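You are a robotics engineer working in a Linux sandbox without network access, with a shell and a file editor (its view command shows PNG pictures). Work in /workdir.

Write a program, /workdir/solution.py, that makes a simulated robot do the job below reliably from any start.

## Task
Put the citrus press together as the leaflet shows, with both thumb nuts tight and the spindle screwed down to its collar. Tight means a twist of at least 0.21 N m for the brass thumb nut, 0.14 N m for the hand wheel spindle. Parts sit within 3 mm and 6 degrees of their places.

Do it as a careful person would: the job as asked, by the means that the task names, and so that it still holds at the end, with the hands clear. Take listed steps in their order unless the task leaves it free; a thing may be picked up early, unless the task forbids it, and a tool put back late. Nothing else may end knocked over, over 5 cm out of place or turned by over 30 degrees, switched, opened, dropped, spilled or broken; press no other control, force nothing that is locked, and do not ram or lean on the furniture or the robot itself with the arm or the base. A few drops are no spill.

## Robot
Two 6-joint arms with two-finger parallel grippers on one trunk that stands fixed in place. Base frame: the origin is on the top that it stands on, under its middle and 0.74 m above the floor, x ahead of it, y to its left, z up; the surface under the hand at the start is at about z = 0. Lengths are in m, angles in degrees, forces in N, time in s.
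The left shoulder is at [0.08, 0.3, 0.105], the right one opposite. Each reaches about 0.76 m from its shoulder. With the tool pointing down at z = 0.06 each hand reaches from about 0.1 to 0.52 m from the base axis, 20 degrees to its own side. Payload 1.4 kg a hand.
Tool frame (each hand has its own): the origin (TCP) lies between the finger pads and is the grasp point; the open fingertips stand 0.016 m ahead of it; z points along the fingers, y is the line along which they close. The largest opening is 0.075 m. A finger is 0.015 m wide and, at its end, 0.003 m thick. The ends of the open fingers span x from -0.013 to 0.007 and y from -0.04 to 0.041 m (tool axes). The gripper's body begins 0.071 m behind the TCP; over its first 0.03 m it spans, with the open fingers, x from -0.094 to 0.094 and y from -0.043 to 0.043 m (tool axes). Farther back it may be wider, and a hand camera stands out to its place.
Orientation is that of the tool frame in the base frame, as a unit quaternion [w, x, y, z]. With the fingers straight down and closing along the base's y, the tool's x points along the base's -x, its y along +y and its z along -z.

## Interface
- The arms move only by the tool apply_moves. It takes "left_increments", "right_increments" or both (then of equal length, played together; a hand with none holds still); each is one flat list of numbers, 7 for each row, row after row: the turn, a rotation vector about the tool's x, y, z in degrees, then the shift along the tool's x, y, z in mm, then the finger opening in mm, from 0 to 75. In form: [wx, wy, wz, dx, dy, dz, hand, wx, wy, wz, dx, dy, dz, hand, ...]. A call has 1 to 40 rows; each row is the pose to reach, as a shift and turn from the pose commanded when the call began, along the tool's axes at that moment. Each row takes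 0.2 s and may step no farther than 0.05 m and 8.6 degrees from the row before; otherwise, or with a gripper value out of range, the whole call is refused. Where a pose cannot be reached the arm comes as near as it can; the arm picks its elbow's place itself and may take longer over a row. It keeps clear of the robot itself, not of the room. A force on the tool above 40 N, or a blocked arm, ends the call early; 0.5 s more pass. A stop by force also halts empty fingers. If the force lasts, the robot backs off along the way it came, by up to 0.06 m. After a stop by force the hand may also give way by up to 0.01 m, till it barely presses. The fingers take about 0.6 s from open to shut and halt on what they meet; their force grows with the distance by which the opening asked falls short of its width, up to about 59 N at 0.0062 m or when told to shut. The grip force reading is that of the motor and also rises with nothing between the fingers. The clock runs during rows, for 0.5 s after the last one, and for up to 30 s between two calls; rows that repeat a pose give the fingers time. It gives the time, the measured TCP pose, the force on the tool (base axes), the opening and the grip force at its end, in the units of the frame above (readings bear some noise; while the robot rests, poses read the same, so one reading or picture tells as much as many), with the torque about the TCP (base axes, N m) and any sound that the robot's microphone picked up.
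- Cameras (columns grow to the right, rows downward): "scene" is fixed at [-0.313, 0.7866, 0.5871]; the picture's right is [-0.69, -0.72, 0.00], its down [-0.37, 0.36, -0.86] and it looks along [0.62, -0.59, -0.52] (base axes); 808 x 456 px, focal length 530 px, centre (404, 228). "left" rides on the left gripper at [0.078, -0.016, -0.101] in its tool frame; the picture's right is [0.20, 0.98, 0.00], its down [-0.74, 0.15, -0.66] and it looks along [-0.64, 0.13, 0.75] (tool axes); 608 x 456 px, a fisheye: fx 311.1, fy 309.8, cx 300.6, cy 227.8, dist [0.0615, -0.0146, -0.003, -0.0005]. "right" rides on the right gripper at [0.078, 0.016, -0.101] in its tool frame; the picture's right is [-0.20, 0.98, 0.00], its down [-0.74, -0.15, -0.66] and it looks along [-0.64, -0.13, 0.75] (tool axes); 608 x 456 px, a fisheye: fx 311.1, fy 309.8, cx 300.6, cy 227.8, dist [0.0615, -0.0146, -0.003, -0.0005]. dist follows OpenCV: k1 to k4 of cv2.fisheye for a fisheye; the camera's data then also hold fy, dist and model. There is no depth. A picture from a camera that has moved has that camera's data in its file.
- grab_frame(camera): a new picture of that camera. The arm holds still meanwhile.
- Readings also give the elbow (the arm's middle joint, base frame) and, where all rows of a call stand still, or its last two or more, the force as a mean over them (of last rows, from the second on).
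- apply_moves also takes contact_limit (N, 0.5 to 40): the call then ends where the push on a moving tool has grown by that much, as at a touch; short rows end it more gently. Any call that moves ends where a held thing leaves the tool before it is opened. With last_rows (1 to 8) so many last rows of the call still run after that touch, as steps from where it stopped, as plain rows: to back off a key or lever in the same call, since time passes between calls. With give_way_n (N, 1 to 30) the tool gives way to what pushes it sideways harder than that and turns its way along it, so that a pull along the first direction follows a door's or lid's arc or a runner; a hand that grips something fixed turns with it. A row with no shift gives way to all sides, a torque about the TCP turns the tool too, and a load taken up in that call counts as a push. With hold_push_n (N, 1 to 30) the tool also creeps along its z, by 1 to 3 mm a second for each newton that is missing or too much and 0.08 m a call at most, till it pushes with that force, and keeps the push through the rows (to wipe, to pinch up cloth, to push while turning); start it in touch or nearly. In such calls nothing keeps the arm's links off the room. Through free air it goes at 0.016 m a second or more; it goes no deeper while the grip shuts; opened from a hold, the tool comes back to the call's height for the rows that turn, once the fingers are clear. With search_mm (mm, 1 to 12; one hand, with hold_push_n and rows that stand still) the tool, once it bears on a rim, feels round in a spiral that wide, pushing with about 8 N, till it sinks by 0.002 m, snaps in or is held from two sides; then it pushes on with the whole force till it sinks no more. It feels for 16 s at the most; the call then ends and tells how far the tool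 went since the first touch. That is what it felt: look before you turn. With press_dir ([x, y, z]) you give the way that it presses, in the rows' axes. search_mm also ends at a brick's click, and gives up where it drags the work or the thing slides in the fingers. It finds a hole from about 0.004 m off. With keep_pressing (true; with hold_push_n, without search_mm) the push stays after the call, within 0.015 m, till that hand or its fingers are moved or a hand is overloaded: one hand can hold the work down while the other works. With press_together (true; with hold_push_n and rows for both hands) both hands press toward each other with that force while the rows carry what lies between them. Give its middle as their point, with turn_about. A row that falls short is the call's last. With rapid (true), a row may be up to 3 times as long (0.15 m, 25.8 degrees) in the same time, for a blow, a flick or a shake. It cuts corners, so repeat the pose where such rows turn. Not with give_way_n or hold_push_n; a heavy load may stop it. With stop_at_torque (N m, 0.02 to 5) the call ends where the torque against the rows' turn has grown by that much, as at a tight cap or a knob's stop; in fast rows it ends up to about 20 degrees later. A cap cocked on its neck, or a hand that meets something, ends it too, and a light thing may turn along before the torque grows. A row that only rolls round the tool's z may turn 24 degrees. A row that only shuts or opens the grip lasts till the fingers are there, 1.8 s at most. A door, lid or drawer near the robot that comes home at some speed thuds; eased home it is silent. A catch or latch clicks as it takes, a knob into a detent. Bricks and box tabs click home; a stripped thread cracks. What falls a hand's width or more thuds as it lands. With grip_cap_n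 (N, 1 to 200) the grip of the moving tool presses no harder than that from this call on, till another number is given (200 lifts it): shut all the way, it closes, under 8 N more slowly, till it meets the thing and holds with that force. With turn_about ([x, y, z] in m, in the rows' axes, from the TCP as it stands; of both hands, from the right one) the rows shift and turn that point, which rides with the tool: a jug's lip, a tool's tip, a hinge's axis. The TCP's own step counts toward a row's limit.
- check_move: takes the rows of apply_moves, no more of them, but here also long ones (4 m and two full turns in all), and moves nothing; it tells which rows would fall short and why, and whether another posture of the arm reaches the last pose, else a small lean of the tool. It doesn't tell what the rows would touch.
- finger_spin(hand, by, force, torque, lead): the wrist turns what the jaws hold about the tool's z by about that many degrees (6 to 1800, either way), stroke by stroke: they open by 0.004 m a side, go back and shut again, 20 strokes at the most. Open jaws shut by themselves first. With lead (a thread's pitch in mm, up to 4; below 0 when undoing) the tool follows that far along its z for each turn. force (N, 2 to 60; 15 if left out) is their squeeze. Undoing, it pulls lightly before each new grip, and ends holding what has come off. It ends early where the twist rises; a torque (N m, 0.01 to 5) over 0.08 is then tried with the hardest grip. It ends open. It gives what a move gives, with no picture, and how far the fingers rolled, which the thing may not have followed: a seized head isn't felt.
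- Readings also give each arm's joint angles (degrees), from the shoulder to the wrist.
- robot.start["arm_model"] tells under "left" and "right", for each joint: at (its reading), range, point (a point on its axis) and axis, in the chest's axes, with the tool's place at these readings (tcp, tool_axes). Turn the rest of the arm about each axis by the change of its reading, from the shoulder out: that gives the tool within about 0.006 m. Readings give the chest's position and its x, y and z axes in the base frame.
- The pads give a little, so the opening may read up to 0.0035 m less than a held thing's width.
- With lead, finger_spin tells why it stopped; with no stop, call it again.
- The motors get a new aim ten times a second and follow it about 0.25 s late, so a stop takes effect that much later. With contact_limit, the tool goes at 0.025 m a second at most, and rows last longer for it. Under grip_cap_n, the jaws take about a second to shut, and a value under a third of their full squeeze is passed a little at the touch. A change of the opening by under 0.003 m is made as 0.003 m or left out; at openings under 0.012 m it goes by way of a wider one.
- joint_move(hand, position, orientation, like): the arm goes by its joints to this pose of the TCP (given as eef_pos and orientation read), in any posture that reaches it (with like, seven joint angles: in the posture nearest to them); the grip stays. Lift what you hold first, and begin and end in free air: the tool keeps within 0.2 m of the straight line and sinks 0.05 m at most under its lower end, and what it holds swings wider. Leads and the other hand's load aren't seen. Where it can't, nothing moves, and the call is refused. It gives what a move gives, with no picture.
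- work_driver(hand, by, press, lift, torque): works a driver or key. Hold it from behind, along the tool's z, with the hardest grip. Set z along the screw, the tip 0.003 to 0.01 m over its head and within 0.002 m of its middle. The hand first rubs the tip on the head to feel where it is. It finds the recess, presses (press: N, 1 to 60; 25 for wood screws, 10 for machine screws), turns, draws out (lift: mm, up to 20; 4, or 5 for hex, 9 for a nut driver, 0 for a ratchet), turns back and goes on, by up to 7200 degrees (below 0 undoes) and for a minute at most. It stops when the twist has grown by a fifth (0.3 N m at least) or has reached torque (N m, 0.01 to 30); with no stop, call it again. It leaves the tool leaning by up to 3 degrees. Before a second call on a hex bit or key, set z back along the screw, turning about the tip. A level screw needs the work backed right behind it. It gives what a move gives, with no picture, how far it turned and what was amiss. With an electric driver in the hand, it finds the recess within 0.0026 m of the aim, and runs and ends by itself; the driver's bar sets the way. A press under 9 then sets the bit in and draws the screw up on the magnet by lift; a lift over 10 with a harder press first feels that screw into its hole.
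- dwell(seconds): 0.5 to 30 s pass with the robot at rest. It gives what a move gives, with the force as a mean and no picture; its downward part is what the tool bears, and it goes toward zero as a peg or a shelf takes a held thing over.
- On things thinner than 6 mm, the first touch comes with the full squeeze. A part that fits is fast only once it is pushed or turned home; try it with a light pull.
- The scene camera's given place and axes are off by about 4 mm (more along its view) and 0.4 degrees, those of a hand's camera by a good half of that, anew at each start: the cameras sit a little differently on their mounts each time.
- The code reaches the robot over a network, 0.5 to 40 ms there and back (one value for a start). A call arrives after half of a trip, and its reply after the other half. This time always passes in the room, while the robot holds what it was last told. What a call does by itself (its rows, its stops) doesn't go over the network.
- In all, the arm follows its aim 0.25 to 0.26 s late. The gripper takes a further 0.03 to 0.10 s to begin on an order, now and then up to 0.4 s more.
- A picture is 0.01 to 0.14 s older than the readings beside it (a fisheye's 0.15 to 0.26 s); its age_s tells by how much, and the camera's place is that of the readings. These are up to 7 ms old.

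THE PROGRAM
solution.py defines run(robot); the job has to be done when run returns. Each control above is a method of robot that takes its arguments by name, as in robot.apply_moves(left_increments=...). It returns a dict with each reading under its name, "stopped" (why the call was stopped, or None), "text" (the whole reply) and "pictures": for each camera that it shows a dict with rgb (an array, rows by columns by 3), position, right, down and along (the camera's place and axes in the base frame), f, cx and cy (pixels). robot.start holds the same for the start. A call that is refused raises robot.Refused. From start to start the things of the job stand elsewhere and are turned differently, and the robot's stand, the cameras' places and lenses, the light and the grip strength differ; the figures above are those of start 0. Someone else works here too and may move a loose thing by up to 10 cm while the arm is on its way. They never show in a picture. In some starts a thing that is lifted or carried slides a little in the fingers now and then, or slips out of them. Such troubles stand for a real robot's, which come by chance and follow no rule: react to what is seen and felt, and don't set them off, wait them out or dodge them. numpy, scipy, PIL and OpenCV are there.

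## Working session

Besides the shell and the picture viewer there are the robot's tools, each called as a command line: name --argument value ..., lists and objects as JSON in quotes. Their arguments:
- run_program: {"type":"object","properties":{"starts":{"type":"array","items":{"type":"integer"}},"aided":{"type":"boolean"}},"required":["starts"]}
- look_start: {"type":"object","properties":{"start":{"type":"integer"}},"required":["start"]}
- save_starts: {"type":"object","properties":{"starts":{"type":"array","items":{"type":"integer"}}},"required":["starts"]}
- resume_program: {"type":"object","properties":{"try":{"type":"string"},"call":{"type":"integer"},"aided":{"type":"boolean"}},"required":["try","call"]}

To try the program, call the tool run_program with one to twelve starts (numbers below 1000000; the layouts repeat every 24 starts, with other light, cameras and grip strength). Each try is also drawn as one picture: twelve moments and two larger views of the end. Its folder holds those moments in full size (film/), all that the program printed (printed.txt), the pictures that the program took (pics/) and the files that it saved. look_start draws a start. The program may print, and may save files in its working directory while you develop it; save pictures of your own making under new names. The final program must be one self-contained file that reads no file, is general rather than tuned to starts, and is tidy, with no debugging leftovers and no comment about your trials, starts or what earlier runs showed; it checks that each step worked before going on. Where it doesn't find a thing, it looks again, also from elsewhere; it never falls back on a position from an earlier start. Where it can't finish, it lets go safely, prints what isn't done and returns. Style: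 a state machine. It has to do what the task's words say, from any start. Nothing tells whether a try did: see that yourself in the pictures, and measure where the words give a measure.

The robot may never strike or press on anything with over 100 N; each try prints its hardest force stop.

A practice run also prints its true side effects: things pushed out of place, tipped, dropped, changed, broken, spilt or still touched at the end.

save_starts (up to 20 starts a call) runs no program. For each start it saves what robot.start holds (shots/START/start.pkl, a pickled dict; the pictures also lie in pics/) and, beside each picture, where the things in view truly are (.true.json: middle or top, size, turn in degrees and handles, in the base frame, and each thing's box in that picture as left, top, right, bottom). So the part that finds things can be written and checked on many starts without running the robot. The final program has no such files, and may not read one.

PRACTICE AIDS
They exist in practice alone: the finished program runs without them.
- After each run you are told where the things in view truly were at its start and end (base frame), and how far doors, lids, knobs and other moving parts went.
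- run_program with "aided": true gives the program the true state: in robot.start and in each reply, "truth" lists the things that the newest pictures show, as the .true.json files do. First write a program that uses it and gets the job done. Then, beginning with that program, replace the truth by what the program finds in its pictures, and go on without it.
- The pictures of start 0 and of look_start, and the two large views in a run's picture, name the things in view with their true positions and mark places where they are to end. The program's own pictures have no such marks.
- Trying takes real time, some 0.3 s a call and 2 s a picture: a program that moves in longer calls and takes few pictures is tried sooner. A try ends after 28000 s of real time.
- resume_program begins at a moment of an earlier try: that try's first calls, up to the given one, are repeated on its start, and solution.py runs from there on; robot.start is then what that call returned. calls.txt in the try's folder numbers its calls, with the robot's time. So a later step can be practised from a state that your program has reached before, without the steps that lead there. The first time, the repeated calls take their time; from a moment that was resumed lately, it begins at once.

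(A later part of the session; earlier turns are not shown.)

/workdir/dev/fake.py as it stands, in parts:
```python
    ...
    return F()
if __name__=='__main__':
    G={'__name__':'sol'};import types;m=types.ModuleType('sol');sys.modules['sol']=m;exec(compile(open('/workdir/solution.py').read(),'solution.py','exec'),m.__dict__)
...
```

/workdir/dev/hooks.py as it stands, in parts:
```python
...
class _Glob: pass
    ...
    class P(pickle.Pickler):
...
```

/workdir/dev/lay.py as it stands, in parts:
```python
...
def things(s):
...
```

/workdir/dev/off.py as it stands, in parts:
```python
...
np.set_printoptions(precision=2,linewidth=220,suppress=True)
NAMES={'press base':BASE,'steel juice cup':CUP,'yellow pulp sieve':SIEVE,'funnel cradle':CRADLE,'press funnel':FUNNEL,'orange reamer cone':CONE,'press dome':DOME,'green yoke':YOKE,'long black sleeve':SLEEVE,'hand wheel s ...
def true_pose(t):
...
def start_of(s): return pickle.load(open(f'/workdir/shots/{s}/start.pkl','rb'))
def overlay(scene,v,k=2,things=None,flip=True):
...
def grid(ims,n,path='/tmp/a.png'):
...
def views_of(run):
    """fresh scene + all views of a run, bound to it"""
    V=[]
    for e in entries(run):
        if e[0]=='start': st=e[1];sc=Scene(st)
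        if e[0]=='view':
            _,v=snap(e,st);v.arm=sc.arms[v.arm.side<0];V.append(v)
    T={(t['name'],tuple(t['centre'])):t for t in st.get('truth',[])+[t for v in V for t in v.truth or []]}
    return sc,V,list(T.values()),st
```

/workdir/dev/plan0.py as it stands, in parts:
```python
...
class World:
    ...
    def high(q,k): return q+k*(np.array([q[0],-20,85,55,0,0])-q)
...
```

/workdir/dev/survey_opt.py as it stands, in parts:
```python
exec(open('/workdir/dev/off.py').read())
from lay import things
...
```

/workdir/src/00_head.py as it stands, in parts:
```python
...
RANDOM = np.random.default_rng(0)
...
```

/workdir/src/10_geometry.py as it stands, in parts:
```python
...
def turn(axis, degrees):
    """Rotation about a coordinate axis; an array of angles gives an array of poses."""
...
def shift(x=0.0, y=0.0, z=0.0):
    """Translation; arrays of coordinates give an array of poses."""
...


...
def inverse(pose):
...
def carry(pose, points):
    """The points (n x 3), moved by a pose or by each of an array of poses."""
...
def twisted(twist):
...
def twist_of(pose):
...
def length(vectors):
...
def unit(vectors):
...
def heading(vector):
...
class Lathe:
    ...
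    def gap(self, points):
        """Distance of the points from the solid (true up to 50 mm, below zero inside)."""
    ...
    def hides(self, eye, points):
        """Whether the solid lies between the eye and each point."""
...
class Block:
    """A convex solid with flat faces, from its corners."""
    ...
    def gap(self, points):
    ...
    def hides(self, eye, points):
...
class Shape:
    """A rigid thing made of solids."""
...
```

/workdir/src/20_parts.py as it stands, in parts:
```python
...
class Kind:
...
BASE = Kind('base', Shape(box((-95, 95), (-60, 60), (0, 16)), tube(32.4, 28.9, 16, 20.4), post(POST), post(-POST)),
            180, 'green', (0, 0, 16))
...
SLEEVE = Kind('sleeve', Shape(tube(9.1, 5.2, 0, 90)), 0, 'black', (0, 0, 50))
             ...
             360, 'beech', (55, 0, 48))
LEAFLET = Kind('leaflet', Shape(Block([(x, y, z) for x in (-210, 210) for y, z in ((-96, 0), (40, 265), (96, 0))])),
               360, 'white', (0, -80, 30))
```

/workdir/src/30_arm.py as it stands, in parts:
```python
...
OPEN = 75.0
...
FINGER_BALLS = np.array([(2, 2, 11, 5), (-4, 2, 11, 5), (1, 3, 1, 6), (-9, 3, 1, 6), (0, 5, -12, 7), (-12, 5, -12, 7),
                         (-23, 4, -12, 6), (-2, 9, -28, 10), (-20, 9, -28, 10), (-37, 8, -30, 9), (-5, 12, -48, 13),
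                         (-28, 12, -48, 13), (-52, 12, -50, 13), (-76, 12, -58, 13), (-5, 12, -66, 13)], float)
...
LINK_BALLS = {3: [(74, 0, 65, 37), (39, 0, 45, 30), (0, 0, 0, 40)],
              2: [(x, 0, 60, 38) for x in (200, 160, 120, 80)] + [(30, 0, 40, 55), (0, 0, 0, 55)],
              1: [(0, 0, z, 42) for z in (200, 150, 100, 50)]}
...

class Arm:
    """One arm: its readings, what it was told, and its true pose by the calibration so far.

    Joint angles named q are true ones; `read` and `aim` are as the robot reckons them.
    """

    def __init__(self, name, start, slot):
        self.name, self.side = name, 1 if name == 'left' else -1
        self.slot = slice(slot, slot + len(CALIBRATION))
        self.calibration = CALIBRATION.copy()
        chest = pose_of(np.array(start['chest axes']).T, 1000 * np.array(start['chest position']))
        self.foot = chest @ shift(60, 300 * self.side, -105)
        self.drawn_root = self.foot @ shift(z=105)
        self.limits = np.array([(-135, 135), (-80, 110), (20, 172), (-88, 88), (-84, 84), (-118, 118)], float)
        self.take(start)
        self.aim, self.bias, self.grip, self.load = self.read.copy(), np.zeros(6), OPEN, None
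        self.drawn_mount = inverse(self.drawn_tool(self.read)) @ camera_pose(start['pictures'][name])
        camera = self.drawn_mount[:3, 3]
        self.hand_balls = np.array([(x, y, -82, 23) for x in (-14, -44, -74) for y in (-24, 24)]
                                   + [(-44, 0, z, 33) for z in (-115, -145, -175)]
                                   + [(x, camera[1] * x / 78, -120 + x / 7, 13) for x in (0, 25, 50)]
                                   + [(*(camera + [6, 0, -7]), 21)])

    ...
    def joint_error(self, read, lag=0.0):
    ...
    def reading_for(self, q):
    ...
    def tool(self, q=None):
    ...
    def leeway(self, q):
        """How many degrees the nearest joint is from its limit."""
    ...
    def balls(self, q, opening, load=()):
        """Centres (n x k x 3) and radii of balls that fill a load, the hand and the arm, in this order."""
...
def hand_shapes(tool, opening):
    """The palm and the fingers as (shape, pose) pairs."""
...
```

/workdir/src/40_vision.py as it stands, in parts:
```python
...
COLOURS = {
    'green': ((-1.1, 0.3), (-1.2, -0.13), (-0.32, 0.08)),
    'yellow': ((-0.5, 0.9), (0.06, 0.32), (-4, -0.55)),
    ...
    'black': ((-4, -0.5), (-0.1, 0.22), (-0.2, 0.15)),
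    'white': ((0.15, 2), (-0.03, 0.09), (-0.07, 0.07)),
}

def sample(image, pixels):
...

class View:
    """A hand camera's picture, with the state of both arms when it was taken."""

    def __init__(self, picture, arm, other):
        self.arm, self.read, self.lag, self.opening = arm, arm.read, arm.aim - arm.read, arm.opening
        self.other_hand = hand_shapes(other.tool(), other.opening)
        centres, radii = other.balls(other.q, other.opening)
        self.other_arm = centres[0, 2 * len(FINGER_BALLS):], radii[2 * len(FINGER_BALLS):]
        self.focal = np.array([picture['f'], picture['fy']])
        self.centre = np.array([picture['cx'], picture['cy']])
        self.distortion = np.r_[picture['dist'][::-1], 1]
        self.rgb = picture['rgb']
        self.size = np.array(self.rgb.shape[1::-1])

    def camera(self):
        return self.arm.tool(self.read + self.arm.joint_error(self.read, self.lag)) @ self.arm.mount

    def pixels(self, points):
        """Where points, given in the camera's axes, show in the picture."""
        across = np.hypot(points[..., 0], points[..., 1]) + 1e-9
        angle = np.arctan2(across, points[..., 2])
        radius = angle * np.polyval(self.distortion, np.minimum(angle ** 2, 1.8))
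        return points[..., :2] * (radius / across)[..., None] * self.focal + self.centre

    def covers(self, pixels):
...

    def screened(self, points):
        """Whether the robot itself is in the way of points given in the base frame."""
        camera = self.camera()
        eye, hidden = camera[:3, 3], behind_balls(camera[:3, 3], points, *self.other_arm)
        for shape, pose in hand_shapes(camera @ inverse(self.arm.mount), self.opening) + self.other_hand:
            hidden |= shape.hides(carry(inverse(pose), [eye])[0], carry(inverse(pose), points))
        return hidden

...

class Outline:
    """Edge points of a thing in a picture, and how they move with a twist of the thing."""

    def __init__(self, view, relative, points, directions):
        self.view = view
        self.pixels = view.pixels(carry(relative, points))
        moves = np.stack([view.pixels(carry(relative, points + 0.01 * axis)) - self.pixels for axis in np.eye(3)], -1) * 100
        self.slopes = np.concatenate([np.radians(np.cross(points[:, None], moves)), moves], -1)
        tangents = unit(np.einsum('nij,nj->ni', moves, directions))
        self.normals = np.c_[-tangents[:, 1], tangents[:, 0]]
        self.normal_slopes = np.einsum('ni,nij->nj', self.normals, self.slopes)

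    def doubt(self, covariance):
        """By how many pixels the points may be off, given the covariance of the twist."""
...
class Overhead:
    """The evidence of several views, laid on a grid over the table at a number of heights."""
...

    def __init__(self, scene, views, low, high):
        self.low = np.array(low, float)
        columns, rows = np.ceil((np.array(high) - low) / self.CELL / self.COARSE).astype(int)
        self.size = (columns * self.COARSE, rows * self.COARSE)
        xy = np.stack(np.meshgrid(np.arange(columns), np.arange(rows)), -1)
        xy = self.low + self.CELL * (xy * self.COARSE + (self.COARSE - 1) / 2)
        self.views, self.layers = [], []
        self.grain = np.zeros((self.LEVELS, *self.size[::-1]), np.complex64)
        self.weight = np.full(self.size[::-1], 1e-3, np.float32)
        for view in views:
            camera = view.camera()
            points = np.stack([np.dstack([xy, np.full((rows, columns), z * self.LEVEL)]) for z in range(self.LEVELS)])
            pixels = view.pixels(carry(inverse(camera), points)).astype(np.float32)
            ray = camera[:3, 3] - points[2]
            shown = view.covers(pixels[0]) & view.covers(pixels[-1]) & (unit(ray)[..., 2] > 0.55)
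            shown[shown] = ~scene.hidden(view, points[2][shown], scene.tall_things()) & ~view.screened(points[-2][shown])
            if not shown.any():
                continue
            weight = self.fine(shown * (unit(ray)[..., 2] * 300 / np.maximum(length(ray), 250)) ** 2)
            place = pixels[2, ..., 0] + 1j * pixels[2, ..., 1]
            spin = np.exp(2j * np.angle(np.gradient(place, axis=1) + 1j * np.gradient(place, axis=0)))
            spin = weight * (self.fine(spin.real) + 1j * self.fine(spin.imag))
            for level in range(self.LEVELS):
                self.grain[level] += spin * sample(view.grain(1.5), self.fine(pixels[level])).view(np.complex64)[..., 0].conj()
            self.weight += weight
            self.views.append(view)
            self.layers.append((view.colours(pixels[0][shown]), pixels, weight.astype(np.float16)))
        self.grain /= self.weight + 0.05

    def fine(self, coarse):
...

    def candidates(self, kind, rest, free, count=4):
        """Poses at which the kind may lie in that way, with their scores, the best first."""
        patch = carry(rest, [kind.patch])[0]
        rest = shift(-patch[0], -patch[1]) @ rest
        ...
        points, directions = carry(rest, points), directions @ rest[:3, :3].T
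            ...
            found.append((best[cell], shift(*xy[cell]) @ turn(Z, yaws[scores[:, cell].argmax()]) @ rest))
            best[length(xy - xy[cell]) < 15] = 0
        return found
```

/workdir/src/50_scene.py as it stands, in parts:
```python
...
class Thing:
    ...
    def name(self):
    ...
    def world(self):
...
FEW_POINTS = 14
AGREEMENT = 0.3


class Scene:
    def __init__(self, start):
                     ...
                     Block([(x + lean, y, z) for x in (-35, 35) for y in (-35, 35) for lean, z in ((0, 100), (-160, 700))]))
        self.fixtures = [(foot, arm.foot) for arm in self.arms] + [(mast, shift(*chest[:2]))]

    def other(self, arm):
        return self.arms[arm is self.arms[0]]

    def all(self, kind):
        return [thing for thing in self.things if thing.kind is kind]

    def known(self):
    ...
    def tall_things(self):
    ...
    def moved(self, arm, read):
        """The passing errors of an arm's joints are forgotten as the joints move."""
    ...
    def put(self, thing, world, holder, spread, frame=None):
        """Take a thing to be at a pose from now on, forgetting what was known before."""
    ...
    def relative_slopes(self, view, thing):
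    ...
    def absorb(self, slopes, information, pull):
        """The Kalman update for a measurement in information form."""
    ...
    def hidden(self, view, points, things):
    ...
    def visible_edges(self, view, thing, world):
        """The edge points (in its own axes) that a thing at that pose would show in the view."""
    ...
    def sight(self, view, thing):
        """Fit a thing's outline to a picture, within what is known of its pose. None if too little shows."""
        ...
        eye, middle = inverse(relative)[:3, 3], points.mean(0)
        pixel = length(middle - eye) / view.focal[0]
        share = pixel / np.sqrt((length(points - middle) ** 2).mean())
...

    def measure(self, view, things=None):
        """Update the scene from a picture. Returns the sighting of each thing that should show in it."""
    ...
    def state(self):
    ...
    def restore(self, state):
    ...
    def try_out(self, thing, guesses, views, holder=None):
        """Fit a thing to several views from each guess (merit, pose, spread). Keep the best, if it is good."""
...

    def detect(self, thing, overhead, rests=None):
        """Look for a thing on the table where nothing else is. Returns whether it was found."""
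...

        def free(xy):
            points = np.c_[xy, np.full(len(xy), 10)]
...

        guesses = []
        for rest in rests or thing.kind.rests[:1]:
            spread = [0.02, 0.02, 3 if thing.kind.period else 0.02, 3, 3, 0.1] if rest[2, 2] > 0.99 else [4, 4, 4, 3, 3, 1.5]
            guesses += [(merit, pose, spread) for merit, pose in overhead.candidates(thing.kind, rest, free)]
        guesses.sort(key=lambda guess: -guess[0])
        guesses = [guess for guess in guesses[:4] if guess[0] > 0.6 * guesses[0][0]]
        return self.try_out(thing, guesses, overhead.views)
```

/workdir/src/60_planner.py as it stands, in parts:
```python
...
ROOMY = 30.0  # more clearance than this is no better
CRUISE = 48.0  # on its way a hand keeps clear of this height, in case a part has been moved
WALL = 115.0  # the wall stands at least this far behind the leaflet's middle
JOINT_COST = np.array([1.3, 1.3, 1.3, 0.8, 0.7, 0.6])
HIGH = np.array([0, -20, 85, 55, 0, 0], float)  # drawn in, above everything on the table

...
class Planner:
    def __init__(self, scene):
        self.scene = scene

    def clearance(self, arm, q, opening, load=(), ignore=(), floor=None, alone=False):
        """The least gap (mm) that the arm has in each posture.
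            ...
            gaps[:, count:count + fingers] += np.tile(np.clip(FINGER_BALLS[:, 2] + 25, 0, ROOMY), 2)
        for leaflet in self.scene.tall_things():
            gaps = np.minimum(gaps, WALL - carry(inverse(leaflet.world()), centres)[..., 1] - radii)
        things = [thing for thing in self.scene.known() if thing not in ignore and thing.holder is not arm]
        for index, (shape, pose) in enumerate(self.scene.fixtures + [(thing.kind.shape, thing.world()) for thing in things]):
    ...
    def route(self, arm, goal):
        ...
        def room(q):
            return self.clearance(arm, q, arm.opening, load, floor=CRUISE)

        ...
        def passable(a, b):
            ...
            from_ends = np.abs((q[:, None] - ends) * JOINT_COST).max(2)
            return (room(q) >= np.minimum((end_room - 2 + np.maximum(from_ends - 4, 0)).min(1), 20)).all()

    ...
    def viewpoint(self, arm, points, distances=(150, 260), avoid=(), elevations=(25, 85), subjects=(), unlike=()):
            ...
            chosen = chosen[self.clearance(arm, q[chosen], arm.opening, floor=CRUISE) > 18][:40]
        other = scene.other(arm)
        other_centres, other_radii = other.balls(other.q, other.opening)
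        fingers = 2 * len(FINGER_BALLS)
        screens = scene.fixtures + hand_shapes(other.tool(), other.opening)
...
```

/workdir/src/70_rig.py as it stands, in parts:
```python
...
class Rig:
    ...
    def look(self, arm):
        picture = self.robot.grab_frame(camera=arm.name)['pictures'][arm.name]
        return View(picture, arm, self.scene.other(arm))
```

View /tmp/a.png

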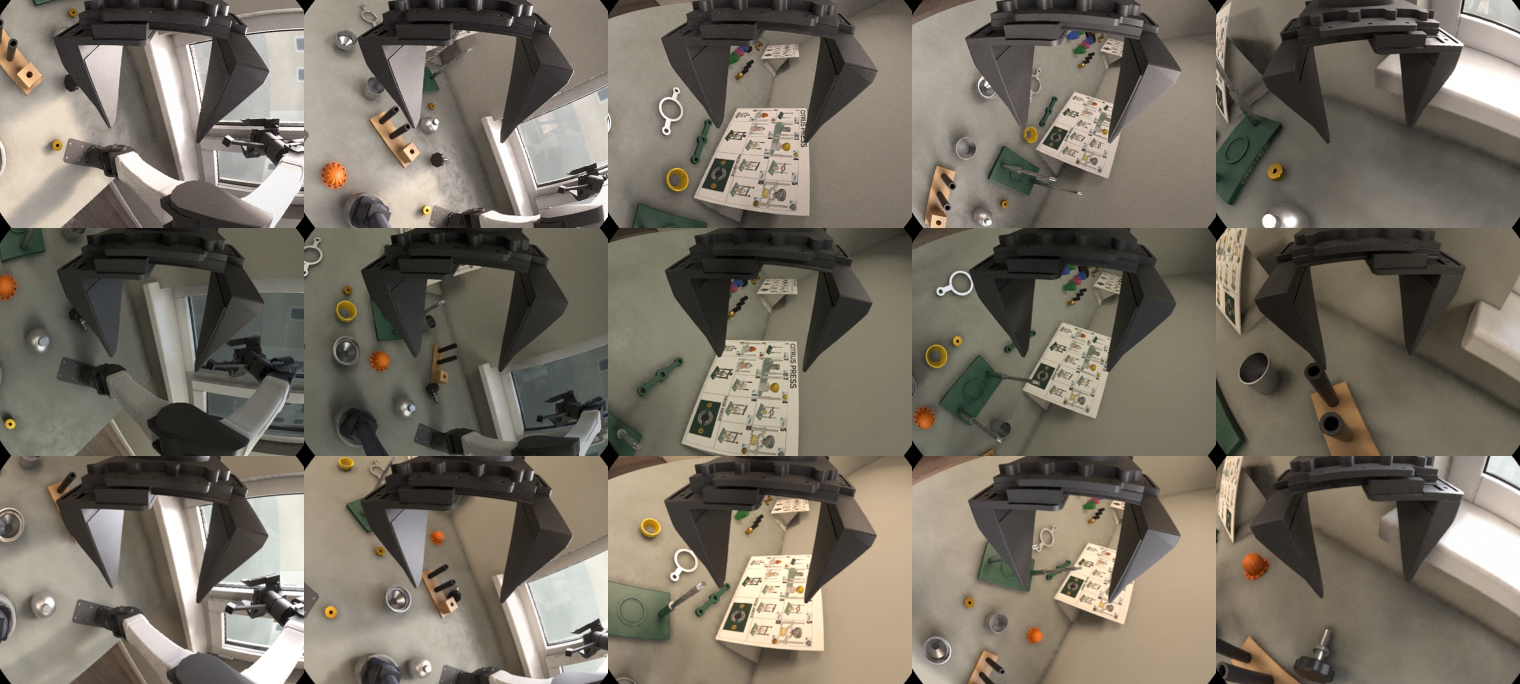

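```bash
cd /workdir; python3 - <<'E'
p='src/50_scene.py';s=open(p).read()
s+='''    def detect_base(self, views):
        """Find the base in a single picture, as the arms' pictures do not agree before it has calibrated them."""
        guesses = [(*guess, view) for view in views
                   for guess in Overhead(self, [view]).candidates(BASE, shift(), self.free, 1)]
        before = self.state()
        for _, pose, view in sorted(guesses, key=lambda guess: -guess[0])[:3]:
            self.put(self.base, pose, None, [0.02, 0.02, 20, 100, 100, 0.1])
            ray = unit(carry(inverse(pose), [view.camera()[:3, 3]])[0])
            information = np.diag([0, 0, 1, 1, 1, 1]) / 25 - np.outer(np.r_[0, 0, 0, ray], np.r_[0, 0, 0, ray]) / 25
            self.absorb(self.relative_slopes(view, self.base), information, np.zeros(6))
            sighting = self.measure(view).get(self.base)
            if sighting and sighting.agreement > AGREEMENT + 0.1:
                self.calibrate([other for other in views if other is not view])
                return True
            self.restore(before)
        return False

    def calibrate(self, views):
        """Measure the base in the views, in each turn taking the one that leaves the least room for a mistake."""
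        edges = {view: self.visible_edges(view, self.base, self.base.world()) for view in views}
        views = [view for view in views if len(edges[view][0]) > 5 * FEW_POINTS]

        def risk(view):
            slopes = self.relative_slopes(view, self.base)
            outline = Outline(view, inverse(view.camera()) @ self.base.world(), *edges[view])
            return (outline.doubt(slopes @ self.covariance @ slopes.T) + 2) / len(outline.pixels)

        while views:
            view = min(views, key=risk)
            views.remove(view)
            self.measure(view, [self.base])


'''
s=s.replace("overhead.views)\n\n\n    def detect_base","overhead.views)\n\n    def detect_base")
a=s.index("        def free(xy):");b=s.index("        guesses = []\n        for rest")
s=s[:a]+s[b:]
s=s.replace("overhead.candidates(thing.kind, rest, free)","overhead.candidates(thing.kind, rest, self.free)")
s=s.replace("    def detect(self, thing","""    def free(self, xy):
        \"\"\"Whether the middle of a further thing could be at these places on the table.\"\"\"
        points = np.c_[xy, np.full(len(xy), 10)]
        taken = np.zeros(len(xy), bool)
        for shape, pose in self.fixtures + [(thing.kind.shape, thing.world()) for thing in self.known()]:
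            inside = carry(inverse(pose), points)
            taken |= ((inside > shape.low - [10, 10, 0]) & (inside < shape.high + 10)).all(1) & (shape.gap(inside) < 25)
        return ~taken

    def detect(self, thing""")
open(p,'w').write(s)
p='src/40_vision.py';s=open(p).read()
s=s.replace("def __init__(self, scene, views, low, high):","def __init__(self, scene, views, low=(-220, -760), high=(900, 780)):")
open(p,'w').write(s)
E
cat > /tmp/c.py <<'E'
exec(open('/workdir/dev/off.py').read())
ims=[]
for r in range(24,36):
    sc,V,T,st=views_of(f'011_start{r}');t=time.time()
    om=sc.measure;log=[]
    def m(v,th=None):
        o=om(v,th);log.append((V.index(v),*[round(s.agreement,2) for s in o.values()]));return o
    sc.measure=m
    ok=sc.detect_base([v for i,v in enumerate(V) if i<16]);sc.calibrate(V[16:]) if ok else 0
    tb=true_pose([t for t in T if t['name']=='press base'][0])
    print(r,ok,round(time.time()-t,1),twist_of(inverse(tb)@sc.base.pose)[2:5] if ok else '',' '.join('%d:%s'%(l[0],*(l[1:] or '-')) for l in log))
    if r in(24,28,29,33):
        g=np.stack(np.meshgrid(np.arange(780,-760,-3),np.arange(1000,-220,-3)),-1)[...,::-1];P=np.dstack([g,0*g[...,0]]).astype(float);acc=0;W=1e-6
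        for v in V:
            cam=v.camera();u=v.pixels(carry(inverse(cam),P));ray=cam[:3,3]-P;s=v.covers(u)&(unit(ray)[...,2]>.4);c=s[::4,::4].copy();c[c]=~sc.hidden(v,P[::4,::4][c],[]);s&=cv2.resize(cv2.erode(c.astype(np.uint8),None),s.shape[::-1])>0
            im=sample(v.rgb,u).astype(float);im/=np.median(im[s],0);w=s*(unit(ray)[...,2]/length(ray)*300)**2;acc=acc+im*w[...,None];W=W+w
        ims.append((acc/W[...,None]*130).clip(0,255).astype(np.uint8)[...,::-1])
grid(ims,2)
E
python3 /tmp/c.py
```

```text
24 True 3.3 [179.76   3.37  10.73] 4:0.53 1:0.5 0:0.5 3:0.56 9:0.5 8:0.56 12:0.5 19:0.5 16:0.48 17:0.42 18:0.52 21:0.56 20:0.52 23:0.44 22:0.53
25 True 3.1 [179.79   3.26   2.91] 3:0.55 4:0.55 2:0.54 6:0.71 9:0.47 12:0.47 18:0.51 16:0.51 17:0.55 21:0.54 23:0.54 22:0.56 20:0.57 19:0.53
26 True 3.1 [-179.58   -8.36   -2.5 ] 4:0.61 1:0.55 0:0.55 9:0.5 8:0.53 12:0.64 17:0.55 16:0.48 19:0.45 18:0.47 22:0.55 21:0.59 23:0.59 20:0.52
27 True 3.3 [-0.2  -1.81 -0.51] 12:0.62 11:0.7 9:0.48 8:0.66 1:0.55 4:0.63 0:0.68 23:0.57 20:0.59 22:0.54 16:0.53 19:0.6 21:0.63 18:0.66 17:0.54
28 True 1.7 [-0.75 10.15  0.27] 2:0.59 3:0.56 4:0.5 6:0.63 5:0.61 9:0.53
29 True 2.2 [-178.95    5.52   13.98] 12:0.51 9:0.46 11:0.62 4:0.47 3:0.58 2:0.79 1:0.49
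30 True 2.8 [-179.79   -2.79   -2.43] 3:0.59 4:0.53 1:0.54 6:0.54 5:0.59 9:0.52 8:0.58 19:0.52 18:0.51 16:0.48 23:0.58 21:0.58 20:0.56 22:0.62 17:0.56
31 True 2.8 [179.68  -0.46  -3.35] 4:0.54 3:0.69 1:0.52 0:0.49 6:0.61 9:0.55 12:0.62 8:0.69 19:0.48 16:0.49 18:0.46 17:0.57 23:0.59 20:0.59 22:0.6 21:0.58
32 True 2.7 [179.74   3.84   3.53] 3:0.64 4:0.55 6:0.62 5:0.67 2:0.82 9:0.53 19:0.53 16:0.58 17:0.63 22:0.56 20:0.59 23:0.57 18:0.68 21:0.66
33 True 1.1 [178.81  -3.99  23.26] 4:0.57 3:0.58 1:0.62 0:0.67
34 True 2.7 [ 0.02  0.9  -4.62] 11:0.72 12:0.62 9:0.55 14:0.64 1:0.44 4:0.61 20:0.63 22:0.57 21:0.62 23:0.66 17:0.5 19:0.52 16:0.52 18:0.49
35 True 2.9 [179.82  -2.8   -5.14] 4:0.54 1:0.51 3:0.67 6:0.63 9:0.45 8:0.63 17:0.53 16:0.5 18:0.52 19:0.61 20:0.5 23:0.62 22:0.51 21:0.55
```

View /tmp/a.png

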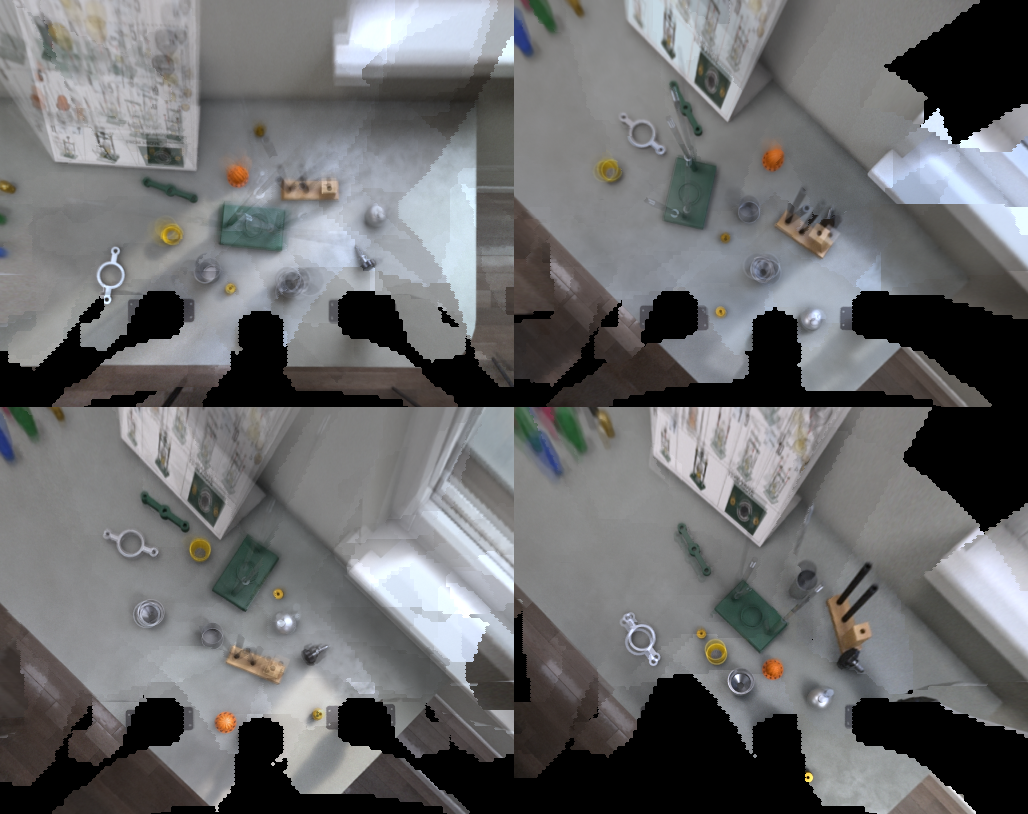

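```bash
cd /workdir; python3 - <<'E'
p='src/30_arm.py';s=open(p).read()
s=s.replace('''class Arm:
''','''class Lens:
    """A hand camera's fisheye."""

    def __init__(self, picture):
        self.focal = np.array([picture['f'], picture['fy']])
        self.centre = np.array([picture['cx'], picture['cy']])
        self.distortion = np.r_[picture['dist'][::-1], 1]
        self.size = np.array(picture['rgb'].shape[1::-1])

    def pixels(self, points):
        """Where points, given in the camera's axes, show in the picture."""
        across = np.hypot(points[..., 0], points[..., 1]) + 1e-9
        angle = np.arctan2(across, points[..., 2])
        radius = angle * np.polyval(self.distortion, np.minimum(angle ** 2, 1.8))
        return points[..., :2] * (radius / across)[..., None] * self.focal + self.centre

    def covers(self, pixels):
        return ((pixels > 4) & (pixels < self.size - 5)).all(-1) & (length(pixels - self.centre) < 0.57 * self.size[0])


class Arm:
''')
s=s.replace("        self.drawn_mount = inverse","        self.lens = Lens(start['pictures'][name])\n        self.drawn_mount = inverse")
open(p,'w').write(s)
p='src/40_vision.py';s=open(p).read()
a=s.index("class View:");b=s.index("    def screened(")
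s=s[:a]+'''class View:
    """A hand camera's picture, with the state of both arms; or, without one, a view that is being planned."""

    def __init__(self, arm, other, rgb=None, q=None):
        self.arm, self.lens, self.opening, self.rgb = arm, arm.lens, arm.opening, rgb
        self.read, self.lag = (arm.read, arm.aim - arm.read) if q is None else (arm.reading_for(q), 0.0)
        self.other_hand = hand_shapes(other.tool(), other.opening)
        centres, radii = other.balls(other.q, other.opening)
        own_centres, _ = arm.balls(arm.q if q is None else q, arm.opening)
        bulk, links = slice(2 * len(FINGER_BALLS), None), slice(-sum(map(len, LINK_BALLS.values())), None)
        self.arm_balls = np.vstack([centres[0, bulk], own_centres[0, links]]), np.r_[radii[bulk], radii[links]]

    def camera(self):
        return self.arm.tool(self.read + self.arm.joint_error(self.read, self.lag)) @ self.arm.mount

'''+s[b:]
s=s.replace("*self.other_arm","*self.arm_balls").replace("view.pixels","view.lens.pixels").replace("view.covers","view.lens.covers")
s=s.replace('''    def candidates(self''','''    def straightest(self, frame):
        """Turn a frame by up to 16 degrees, so that its x axis runs along the long edges before and behind it."""
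        rows, columns = np.nonzero(np.abs(self.grain[0]) > 0.05)
        xy, grain = self.low + self.CELL * np.c_[columns, rows] - frame[:2, 3], self.grain[0, rows, columns]
        frames, scores = frame @ turn(Z, np.arange(-16, 16.1, 0.5)), []
        for trial in frames:
            along_it = -(grain * np.exp(-2j * np.radians(heading(trial[:3, X])))).real
            lines, edges = np.histogram(xy @ trial[:2, Y], np.arange(-900, 300, 4), weights=along_it)
            lines = np.convolve(lines, [1, 2, 1], 'same')
            scores.append(lines[edges[1:] < -300].max() + lines[edges[1:] > 100].max())
        return frames[np.argmax(scores)]

    def candidates(self''')
open(p,'w').write(s)
p='src/50_scene.py';s=open(p).read()
s=s.replace("view.pixels","view.lens.pixels").replace("view.covers","view.lens.covers").replace("view.focal","view.lens.focal")
s=s.replace('''(mast, shift(*chest[:2]))]
''','''(mast, shift(*chest[:2]))]
        # Until the wall is found, it may stand anywhere beyond the room that the arms take up at the start.
        normals = turn(Z, np.arange(0, 360, 15))[:, :3, X]
        taken = [(normals @ centres[0].T + radii).max(1) for centres, radii in (arm.balls(arm.q, OPEN) for arm in self.arms)]
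        taken += [normals @ arm.foot[:3, 3] + 255 for arm in self.arms]
        self.walls = np.c_[normals, np.max(taken, 0) + SILL]
''')
s=s.replace("AGREEMENT = 0.3\n","AGREEMENT = 0.3\nSILL = 90.0  # a sill or the like may stand out of the wall by nearly this much\n")
s=s.replace('''    def calibrate(self''','''    def detect_wall(self, overhead):
        """The wall stands behind the leaflet, and along the table's edges."""
        leaflet, = self.all(LEAFLET)
        if not self.detect(leaflet, overhead):
            return False
        wall = overhead.straightest(leaflet.pose) @ shift(y=LEAFLET.shape.high[Y] + 10)
        self.walls = np.array([[*wall[:3, Y], wall[:3, Y] @ wall[:3, 3]]])
        return True

    def calibrate(self''')
open(p,'w').write(s)
p='src/60_planner.py';s=open(p).read()
s=s.replace("WALL = 115.0  # the wall stands at least this far behind the leaflet's middle\n","")
s=s.replace('''        for leaflet in self.scene.tall_things():
            gaps = np.minimum(gaps, WALL - carry(inverse(leaflet.world()), centres)[..., 1] - radii)
''','''        to_wall = (self.scene.walls[:, 3] - centres @ self.scene.walls[:, :3].T).min(-1) - radii
        gaps = np.minimum(gaps, np.minimum(to_wall, 6 + 14 * to_wall / SILL))
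''')
s=s.replace("        self.scene = scene\n","        self.scene, self.floor = scene, TALLEST\n",1)
s=s.replace("CRUISE = 48.0  # on its way a hand keeps clear of this height, in case a part has been moved\n","# On its way a hand keeps clear of the height of what has not been found yet, or may have been moved.\nTALLEST, SLEEVE_TOPS, CRUISE = 265.0, 100.0, 48.0\n")
s=s.replace("floor=CRUISE","floor=self.floor").replace("np.maximum(from_ends - 4, 0)","np.maximum(from_ends - 4, 0) / 2")
s=s.replace("HIGH = np.array([0, -20, 85, 55, 0, 0], float)","HIGH = np.array([0, -40, 93, 69, 0, 0], float)")
a=s.index("        other = scene.other(arm)\n        other_centres, other_radii = other.balls(other.q, other.opening)\n        fingers")
s=s[:a]+'''        screens = [thing for thing in scene.known() if thing not in subjects]
        for index in chosen:
            hidden = scene.hidden(View(arm, scene.other(arm), q=q[index]), points, screens).mean()
            worth[index] -= 4 * hidden + 10 * (hidden > 0.7)
        chosen = chosen[worth[chosen] > -8]
        return q[chosen[worth[chosen].argmax()]] if len(chosen) else None

    def sight_lines(self, view, points):
        """How well a view shows each of some points on the table."""
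        camera = view.camera()
        worth = sight_worth(view.lens, camera, points)
        shown = worth > 0
        worth[shown] *= ~self.scene.hidden(view, points[shown], self.scene.known())
        return worth

    def vantage(self, arm, points, wanted):
        """The posture that shows the most of the wanted points on the table, and how much that is."""
        q = RANDOM.uniform((-125, -55, 25, 10, -75, -112), (125, 50, 135, 85, 75, 112), (6000, 6))
        q = q[(arm.leeway(q) > 4) & (arm.tool(q)[:, Z, 3] > self.floor + 30)][:2500]
        q = q[self.clearance(arm, q, arm.opening, floor=self.floor) > 20][:250]
        if not len(q):
            return None, 0
        some = RANDOM.choice(len(points), 250, p=wanted / wanted.sum())
        cameras = arm.tool(q) @ arm.mount
        worth = sight_worth(arm.lens, cameras, points[some])
        shown, inside = worth > 0, carry(inverse(cameras), points[some])
        for shape, pose in hand_shapes(inverse(arm.mount), arm.opening):
            worth[shown] *= ~shape.hides(np.linalg.inv(pose)[:3, 3], carry(np.linalg.inv(pose), inside[shown]))
        effort = 1 + length((q - arm.q) * JOINT_COST) / 500
        best = np.argsort(-worth.sum(1) / effort)[:10]
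        gains = np.array([self.sight_lines(View(arm, self.scene.other(arm), q=q[i]), points) @ wanted for i in best])
        return q[best[(gains / effort[best]).argmax()]], gains[(gains / effort[best]).argmax()]


'''
open(p,'w').write(s)
p='src/40_vision.py';s=open(p).read()
s=s.replace('''class Outline:''','''def sight_worth(lens, camera, points):
    """How much a camera, or each of an array, can tell of points on the table: the nearer and steeper the more."""
    ray = camera[..., None, :3, 3] - points
    steepness = unit(ray)[..., Z]
    shown = lens.covers(lens.pixels(carry(inverse(camera), points))) & (steepness > 0.55)
    return shown * (steepness * 300 / np.maximum(length(ray), 300)) ** 2


class Outline:''')
s=s.replace('''            ray = camera[:3, 3] - points[2]
            shown = view.lens.covers(pixels[0]) & view.lens.covers(pixels[-1]) & (unit(ray)[..., 2] > 0.55)
''','''            worth = sight_worth(view.lens, camera, points[2])
            shown = view.lens.covers(pixels[0]) & view.lens.covers(pixels[-1]) & (worth > 0)
''').replace("self.fine(shown * (unit(ray)[..., 2] * 300 / np.maximum(length(ray), 250)) ** 2)","self.fine(shown * worth)")
open(p,'w').write(s)
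p='src/70_rig.py';s=open(p).read()
s=s.replace("View(picture, arm, self.scene.other(arm))","View(arm, self.scene.other(arm), picture['rgb'])")
open(p,'w').write(s)
p='dev/off.py';s=open(p).read()
s=s.replace("v.pixels","v.lens.pixels").replace("v.arm=sc.arms[v.arm.side<0];","v.arm=sc.arms[v.arm.side<0];v.lens=v.arm.lens;v.arm_balls=getattr(v,'arm_balls',None) or v.other_arm;")
open(p,'w').write(s)
E
cat > /tmp/c.py <<'E'
exec(open('/workdir/dev/off.py').read())
st=start_of(0);sc=Scene(st);L=sc.arms[0];c,r=L.balls(HIGH,75);print((c[0,:45,2]-r[:45]).min(),(np.hypot(c[0,:,0]-60,c[0,:,1]-300)+r).max(),L.leeway(HIGH))
for r in range(24,36):
    sc,V,T,st=views_of(f'011_start{r}');t=time.time()
    ok=sc.detect_base(V[:16]);sc.calibrate(V[16:])
    t=time.time();oh=Overhead(sc,V);t1=time.time()-t;ok=sc.detect_wall(oh)
    tl=[t for t in T if t['name']=='leaflet'];lf=sc.things[1]
    print(r,ok,round(t1,1),round(time.time()-t,1),round(lf.agreement,2),twist_of(inverse(true_pose(tl[0]))@lf.pose)[2:5] if ok and tl else '',heading(sc.walls[0,:3]).round(1),sc.walls[0,3].round())
E
python3 /tmp/c.py
```

```text
302.6855597673544 210.92126883110552 5.654107182698247
24 True 1.7 4.3 0.63 [-1.    2.91 12.97] -0.5 700.0
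25 False 1.7 4.4 0.05  0.0 634.0
26 True 1.7 4.0 0.64 [-179.     -2.17    9.96] 175.0 -440.0
27 True 1.6 3.7 0.75 [-0.  0.  3.] -0.0 698.0
28 True 0.9 2.6 0.4 [  1.   197.3   -2.74] -45.5 548.0
29 True 1.0 3.0 0.65 [-177.    742.66  229.62] 135.0 -537.0
30 True 1.7 4.5 0.66 [ 1.   -6.09 -2.37] 0.0 668.0
31 True 1.6 4.0 0.69 [-0. -1. -1.] -0.0 692.0
32 True 1.5 3.4 0.71 [0.   2.45 6.87] -0.5 670.0
33 True 0.5 2.2 0.72 [-0.    2.09 30.84] -47.0 542.0
34 True 1.5 3.1 0.65 [ 1.   -3.    6.57] 0.5 693.0
35 True 1.6 3.6 0.57 [-179.      4.05   -2.93] 178.0 -462.0
```

```bash
cd /workdir; cat > /tmp/c.py <<'E'
exec(open('/workdir/dev/off.py').read())
ims=[]
for r,ii in ((25,(2,3,4)),(33,(2,3,4))):
    sc,V,T,st=views_of(f'011_start{r}');sc.detect_base(V[:16]);sc.calibrate(V[16:])
    tb=true_pose([t for t in T if t['name']=='press base'][0]);d=sc.base.pose[:3,3]-tb[:3,3]
    tl=[t for t in T if t['name']=='leaflet'];lf=sc.things[1];sc.put(lf,shift(*d)@true_pose(tl[0]),None,[0,0,1,3,3,0]);print(tl[0]['size'])
    for i in ii: print(sc.measure(V[i],[lf])[lf].agreement);ims.append(overlay(sc,V[i],1,[lf]))
ims=[cv2.resize(i,None,fx=.85,fy=.85,interpolation=cv2.INTER_AREA) for i in ims]
grid(ims,3)
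E
python3 /tmp/c.py
```

```text
[0.42, 0.193, 0.265]
0.5963545530944029
0.6178281735780553
0.6077782116113756
[0.42, 0.193, 0.265]
0.679771181650476
0.6728940266931348
0.6057991378192327
```

View /tmp/a.png

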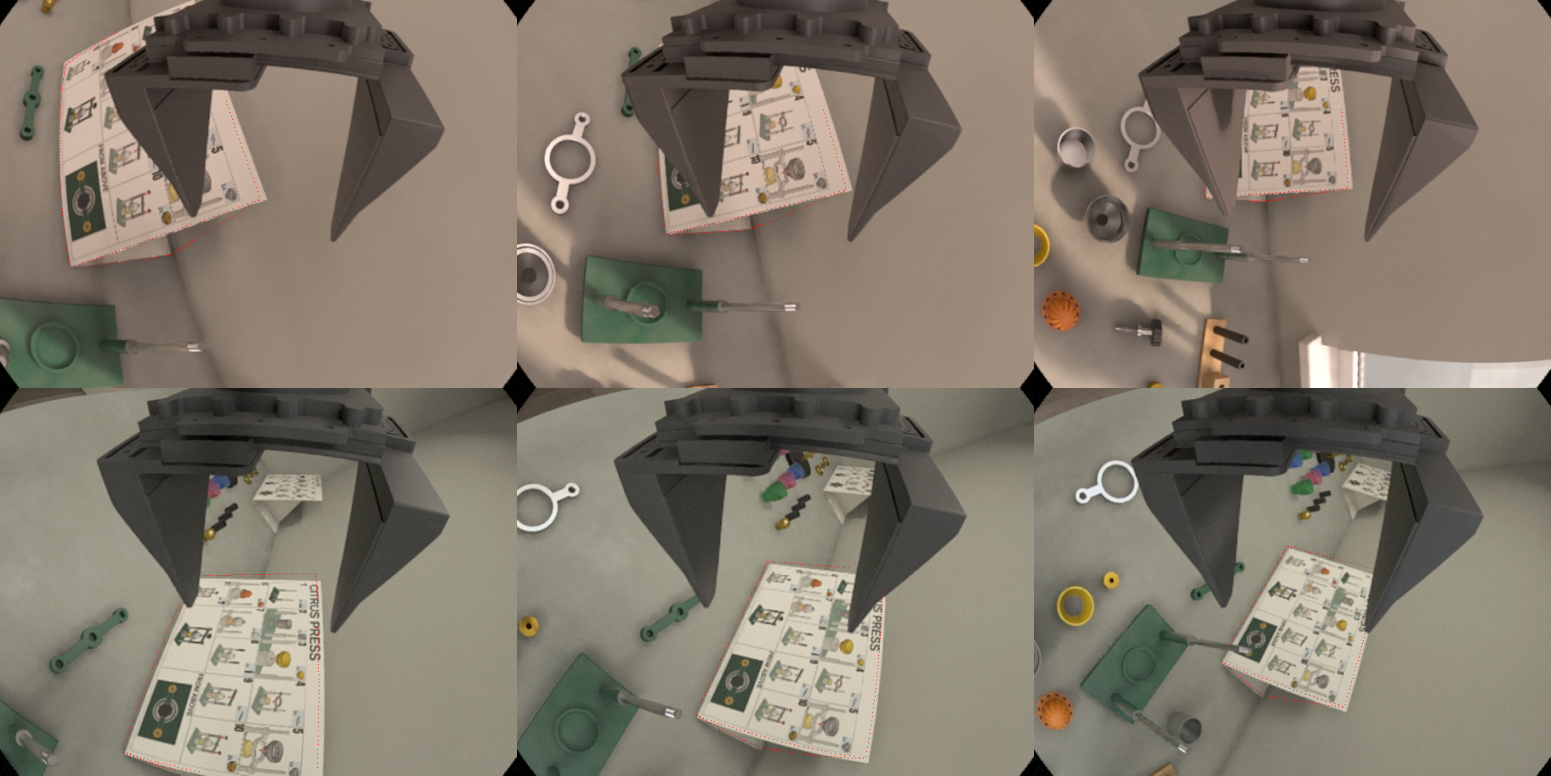

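```bash
cd /workdir; cat > /tmp/c.py <<'E'
exec(open('/workdir/dev/off.py').read())
ims=[]
for r,ii in ((25,(2,)),(33,(2,)),(27,(3,))):
    sc,V,T,st=views_of(f'011_start{r}');sc.detect_base(V[:16]);sc.calibrate(V[16:])
    tb=true_pose([t for t in T if t['name']=='press base'][0]);d=sc.base.pose[:3,3]-tb[:3,3]
    tl=[t for t in T if t['name']=='leaflet'];lf=sc.things[1];sc.put(lf,shift(*d)@true_pose(tl[0]),None,[0,0,1,3,3,0])
    for i in ii:
        v=V[i];s=sc.sight(v,lf);w=lf.pose@twisted(s.twist)
        x,z=np.meshgrid(np.arange(-250,250.),np.arange(290,-10,-1.));P=np.dstack([x,-96+136*z/265,z])
        im=sample(v.rgb,v.lens.pixels(carry(inverse(v.camera())@w,P)))[...,::-1].copy()
        for k in range(0,500,50): cv2.line(im,(k,290),(k,299),(0,0,255));cv2.putText(im,str(k-250),(k+2,298),0,.3,(0,0,255))
        for k in range(0,290,20): cv2.line(im,(470,290-k),(499,290-k),(0,0,255));cv2.putText(im,str(k),(475,288-k),0,.3,(0,0,255))
        ims.append(im)
grid(ims,3)
E
python3 /tmp/c.py
```

```text
(no output)
```

View /tmp/a.png

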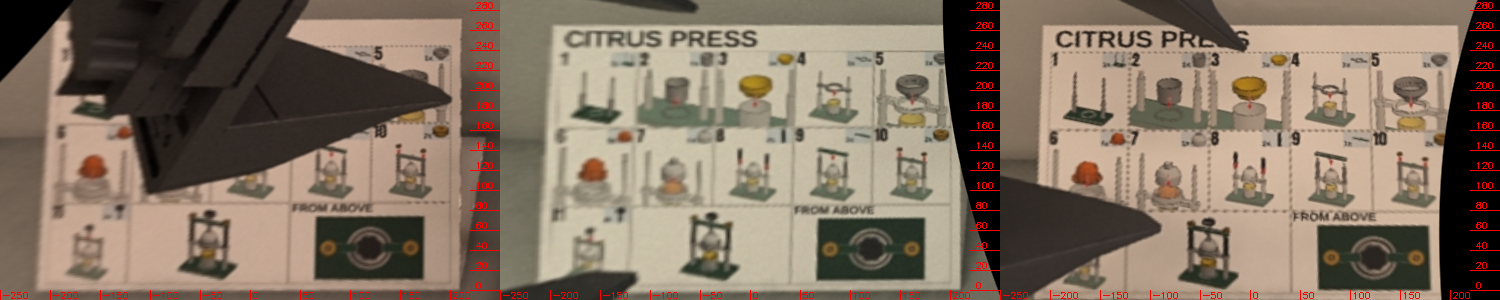

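```bash
cd /workdir; python3 - <<'E'
p='src/20_parts.py';s=open(p).read()
a=s.index("LEAFLET = Kind")
s=s[:a]+'''PEGS = shift([-62, -10], 0, 9.6)  # where the sleeves stand on the board
LEAFLET = Kind('leaflet', Shape(  # a wedge, with the green plan that is printed on its front
    Block([(x, y, z) for x in (-210, 210) for y, z in ((-96, 0), (40, 265), (96, 0))]),
    Block([(x, y + depth, z) for x in (66, 176) for y, z in ((-91.4, 9), (-60.1, 70)) for depth in (-0.5, 4)])),
    360, 'green', (84, -85, 22))


'''
open(p,'w').write(s)
p='src/40_vision.py';s=open(p).read()
s=s.replace("    'white': ((0.15, 2), (-0.03, 0.09), (-0.07, 0.07)),\n","").replace("'green': ((-1.1, 0.3)","'green': ((-1.4, 0.3)")
s=s.replace("best[length(xy - xy[cell]) < 15] = 0","best[length(xy - xy[cell]) < max(15, kind.shape.size / 4)] = 0")
open(p,'w').write(s)
E
cat > dev/det.py <<'E'
exec(open('/workdir/dev/off.py').read())
def errs(sc,T):
    tb=true_pose([t for t in T if t['name']=='press base'][0]);d=sc.base.pose[:3,3]-tb[:3,3];out={}
    for th in sc.things:
        if th.pose is None: out[th]=None;continue
        c=carry(th.world(),[th.kind.shape.middle])[0]-d
        e=[c-np.array(t['centre'])*1000 for t in T if NAMES.get(t['name']) is th.kind]
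        out[th]=min(e,key=length) if e else np.full(3,np.nan)
    return out
def short(th): return th.name[:4]
if __name__=='__main__':
  for run in sys.argv[1:]:
    sc,V,T,st=views_of(run);t=time.time()
    sc.detect_base(V[:16]);sc.calibrate(V[16:]);oh=Overhead(sc,V);sc.detect_wall(oh);oh=Overhead(sc,V)
    for th in sc.things[2:]:
        if th.kind is SLEEVE:
            b=sc.things[2]
            if b.pose is not None: sc.try_out(th,[(0.2,b.pose@PEGS[sc.all(SLEEVE).index(th)],[1,1,0,2,2,.5])],V)
        else: sc.detect(th,oh)
    e=errs(sc,T)
    print(run,round(time.time()-t),heading(sc.walls[0,:3]).round(),' '.join(f"{short(th)}:{'NONE' if x is None else '%.2f/%.0f'%(th.agreement,length(x[:2]))}" for th,x in e.items()))
E
(python3 dev/det.py 011_start{24,25,26,27,28,29} > /tmp/o1 &  python3 dev/det.py 011_start{30,31,32,33,34,35} > /tmp/o2; wait); cat /tmp/o1 /tmp/o2
```

```text
011_start24 17 -1.0 base:0.53/0 leaf:0.59/6 peg :0.62/2 yoke:0.57/1 siev:0.73/1 cone:0.58/2 nut:0.71/2 nut:0.60/2 slee:0.59/1 slee:0.57/2 spin:NONE crad:0.71/2 funn:0.56/3 cup:0.51/2 dome:0.58/798
011_start25 17 -0.0 base:0.53/0 leaf:0.55/4 peg :0.76/1 yoke:0.68/1 siev:0.61/2 cone:0.70/1 nut:0.80/1 nut:0.69/2 slee:0.75/1 slee:0.70/1 spin:NONE crad:0.76/1 funn:0.59/1 cup:0.59/2 dome:0.54/638
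011_start26 17 -0.0 base:0.52/0 leaf:0.65/2 peg :0.75/0 yoke:0.71/1 siev:0.65/3 cone:0.62/2 nut:0.78/1 nut:0.64/0 slee:0.64/1 slee:0.66/0 spin:0.33/1 crad:0.79/2 funn:0.67/0 cup:0.56/3 dome:0.57/597
011_start27 16 -0.0 base:0.54/0 leaf:0.69/5 peg :0.78/3 yoke:0.67/2 siev:0.82/2 cone:0.69/2 nut:0.83/4 nut:0.78/2 slee:0.75/2 slee:0.69/2 spin:0.33/4 crad:0.71/2 funn:0.67/1 cup:0.69/2 dome:0.41/4
011_start28 11 -45.0 base:0.64/0 leaf:0.58/4 peg :0.67/6 yoke:0.53/2 siev:0.74/2 cone:0.69/5 nut:0.82/3 nut:0.77/4 slee:0.66/4 slee:0.72/5 spin:0.35/9 crad:0.73/2 funn:0.67/5 cup:0.61/3 dome:0.56/729
011_start29 13 -45.0 base:0.49/0 leaf:0.61/3 peg :0.66/4 yoke:0.64/4 siev:0.77/2 cone:0.65/5 nut:0.79/2 nut:0.71/5 slee:0.73/4 slee:0.79/3 spin:0.44/3 crad:0.65/6 funn:0.67/5 cup:0.61/3 dome:0.52/3
011_start30 16 1.0 base:0.56/0 leaf:0.64/1 peg :0.74/2 yoke:0.68/1 siev:0.71/1 cone:0.63/1 nut:0.81/3 nut:0.74/1 slee:0.67/1 slee:0.60/2 spin:0.38/4 crad:0.72/1 funn:0.72/2 cup:0.65/2 dome:0.43/2
011_start31 17 -0.0 base:0.58/0 leaf:0.63/2 peg :0.81/3 yoke:0.70/1 siev:0.76/1 cone:0.62/1 nut:0.85/1 nut:0.80/2 slee:0.62/3 slee:0.72/3 spin:0.30/1 crad:0.74/1 funn:0.53/4 cup:0.65/1 dome:0.64/747
011_start32 17 -0.0 base:0.66/0 leaf:0.64/4 peg :0.73/2 yoke:0.69/1 siev:0.79/1 cone:0.64/2 nut:0.87/2 nut:0.82/2 slee:0.74/1 slee:0.70/1 spin:0.33/4 crad:0.75/2 funn:0.69/2 cup:0.70/1 dome:0.45/790
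011_start33 8 -47.0 base:0.67/0 leaf:0.71/8 peg :0.41/5 yoke:0.47/4 siev:0.76/3 cone:0.66/3 nut:0.78/3 nut:0.70/11 slee:0.52/5 slee:0.54/5 spin:0.47/602 crad:0.42/13 funn:0.69/4 cup:0.55/4 dome:0.39/548
011_start34 16 -0.0 base:0.51/0 leaf:0.65/2 peg :0.74/2 yoke:0.64/0 siev:0.69/2 cone:0.65/3 nut:0.86/1 nut:0.76/2 slee:0.77/2 slee:0.78/2 spin:0.38/3 crad:0.69/1 funn:0.50/2 cup:0.62/1 dome:0.46/701
011_start35 17 -0.0 base:0.55/0 leaf:0.66/4 peg :0.64/1 yoke:0.54/3 siev:0.62/2 cone:0.64/1 nut:0.74/1 nut:0.68/1 slee:0.57/2 slee:0.56/2 spin:NONE crad:0.56/1 funn:0.49/1 cup:0.55/3 dome:0.38/2
```

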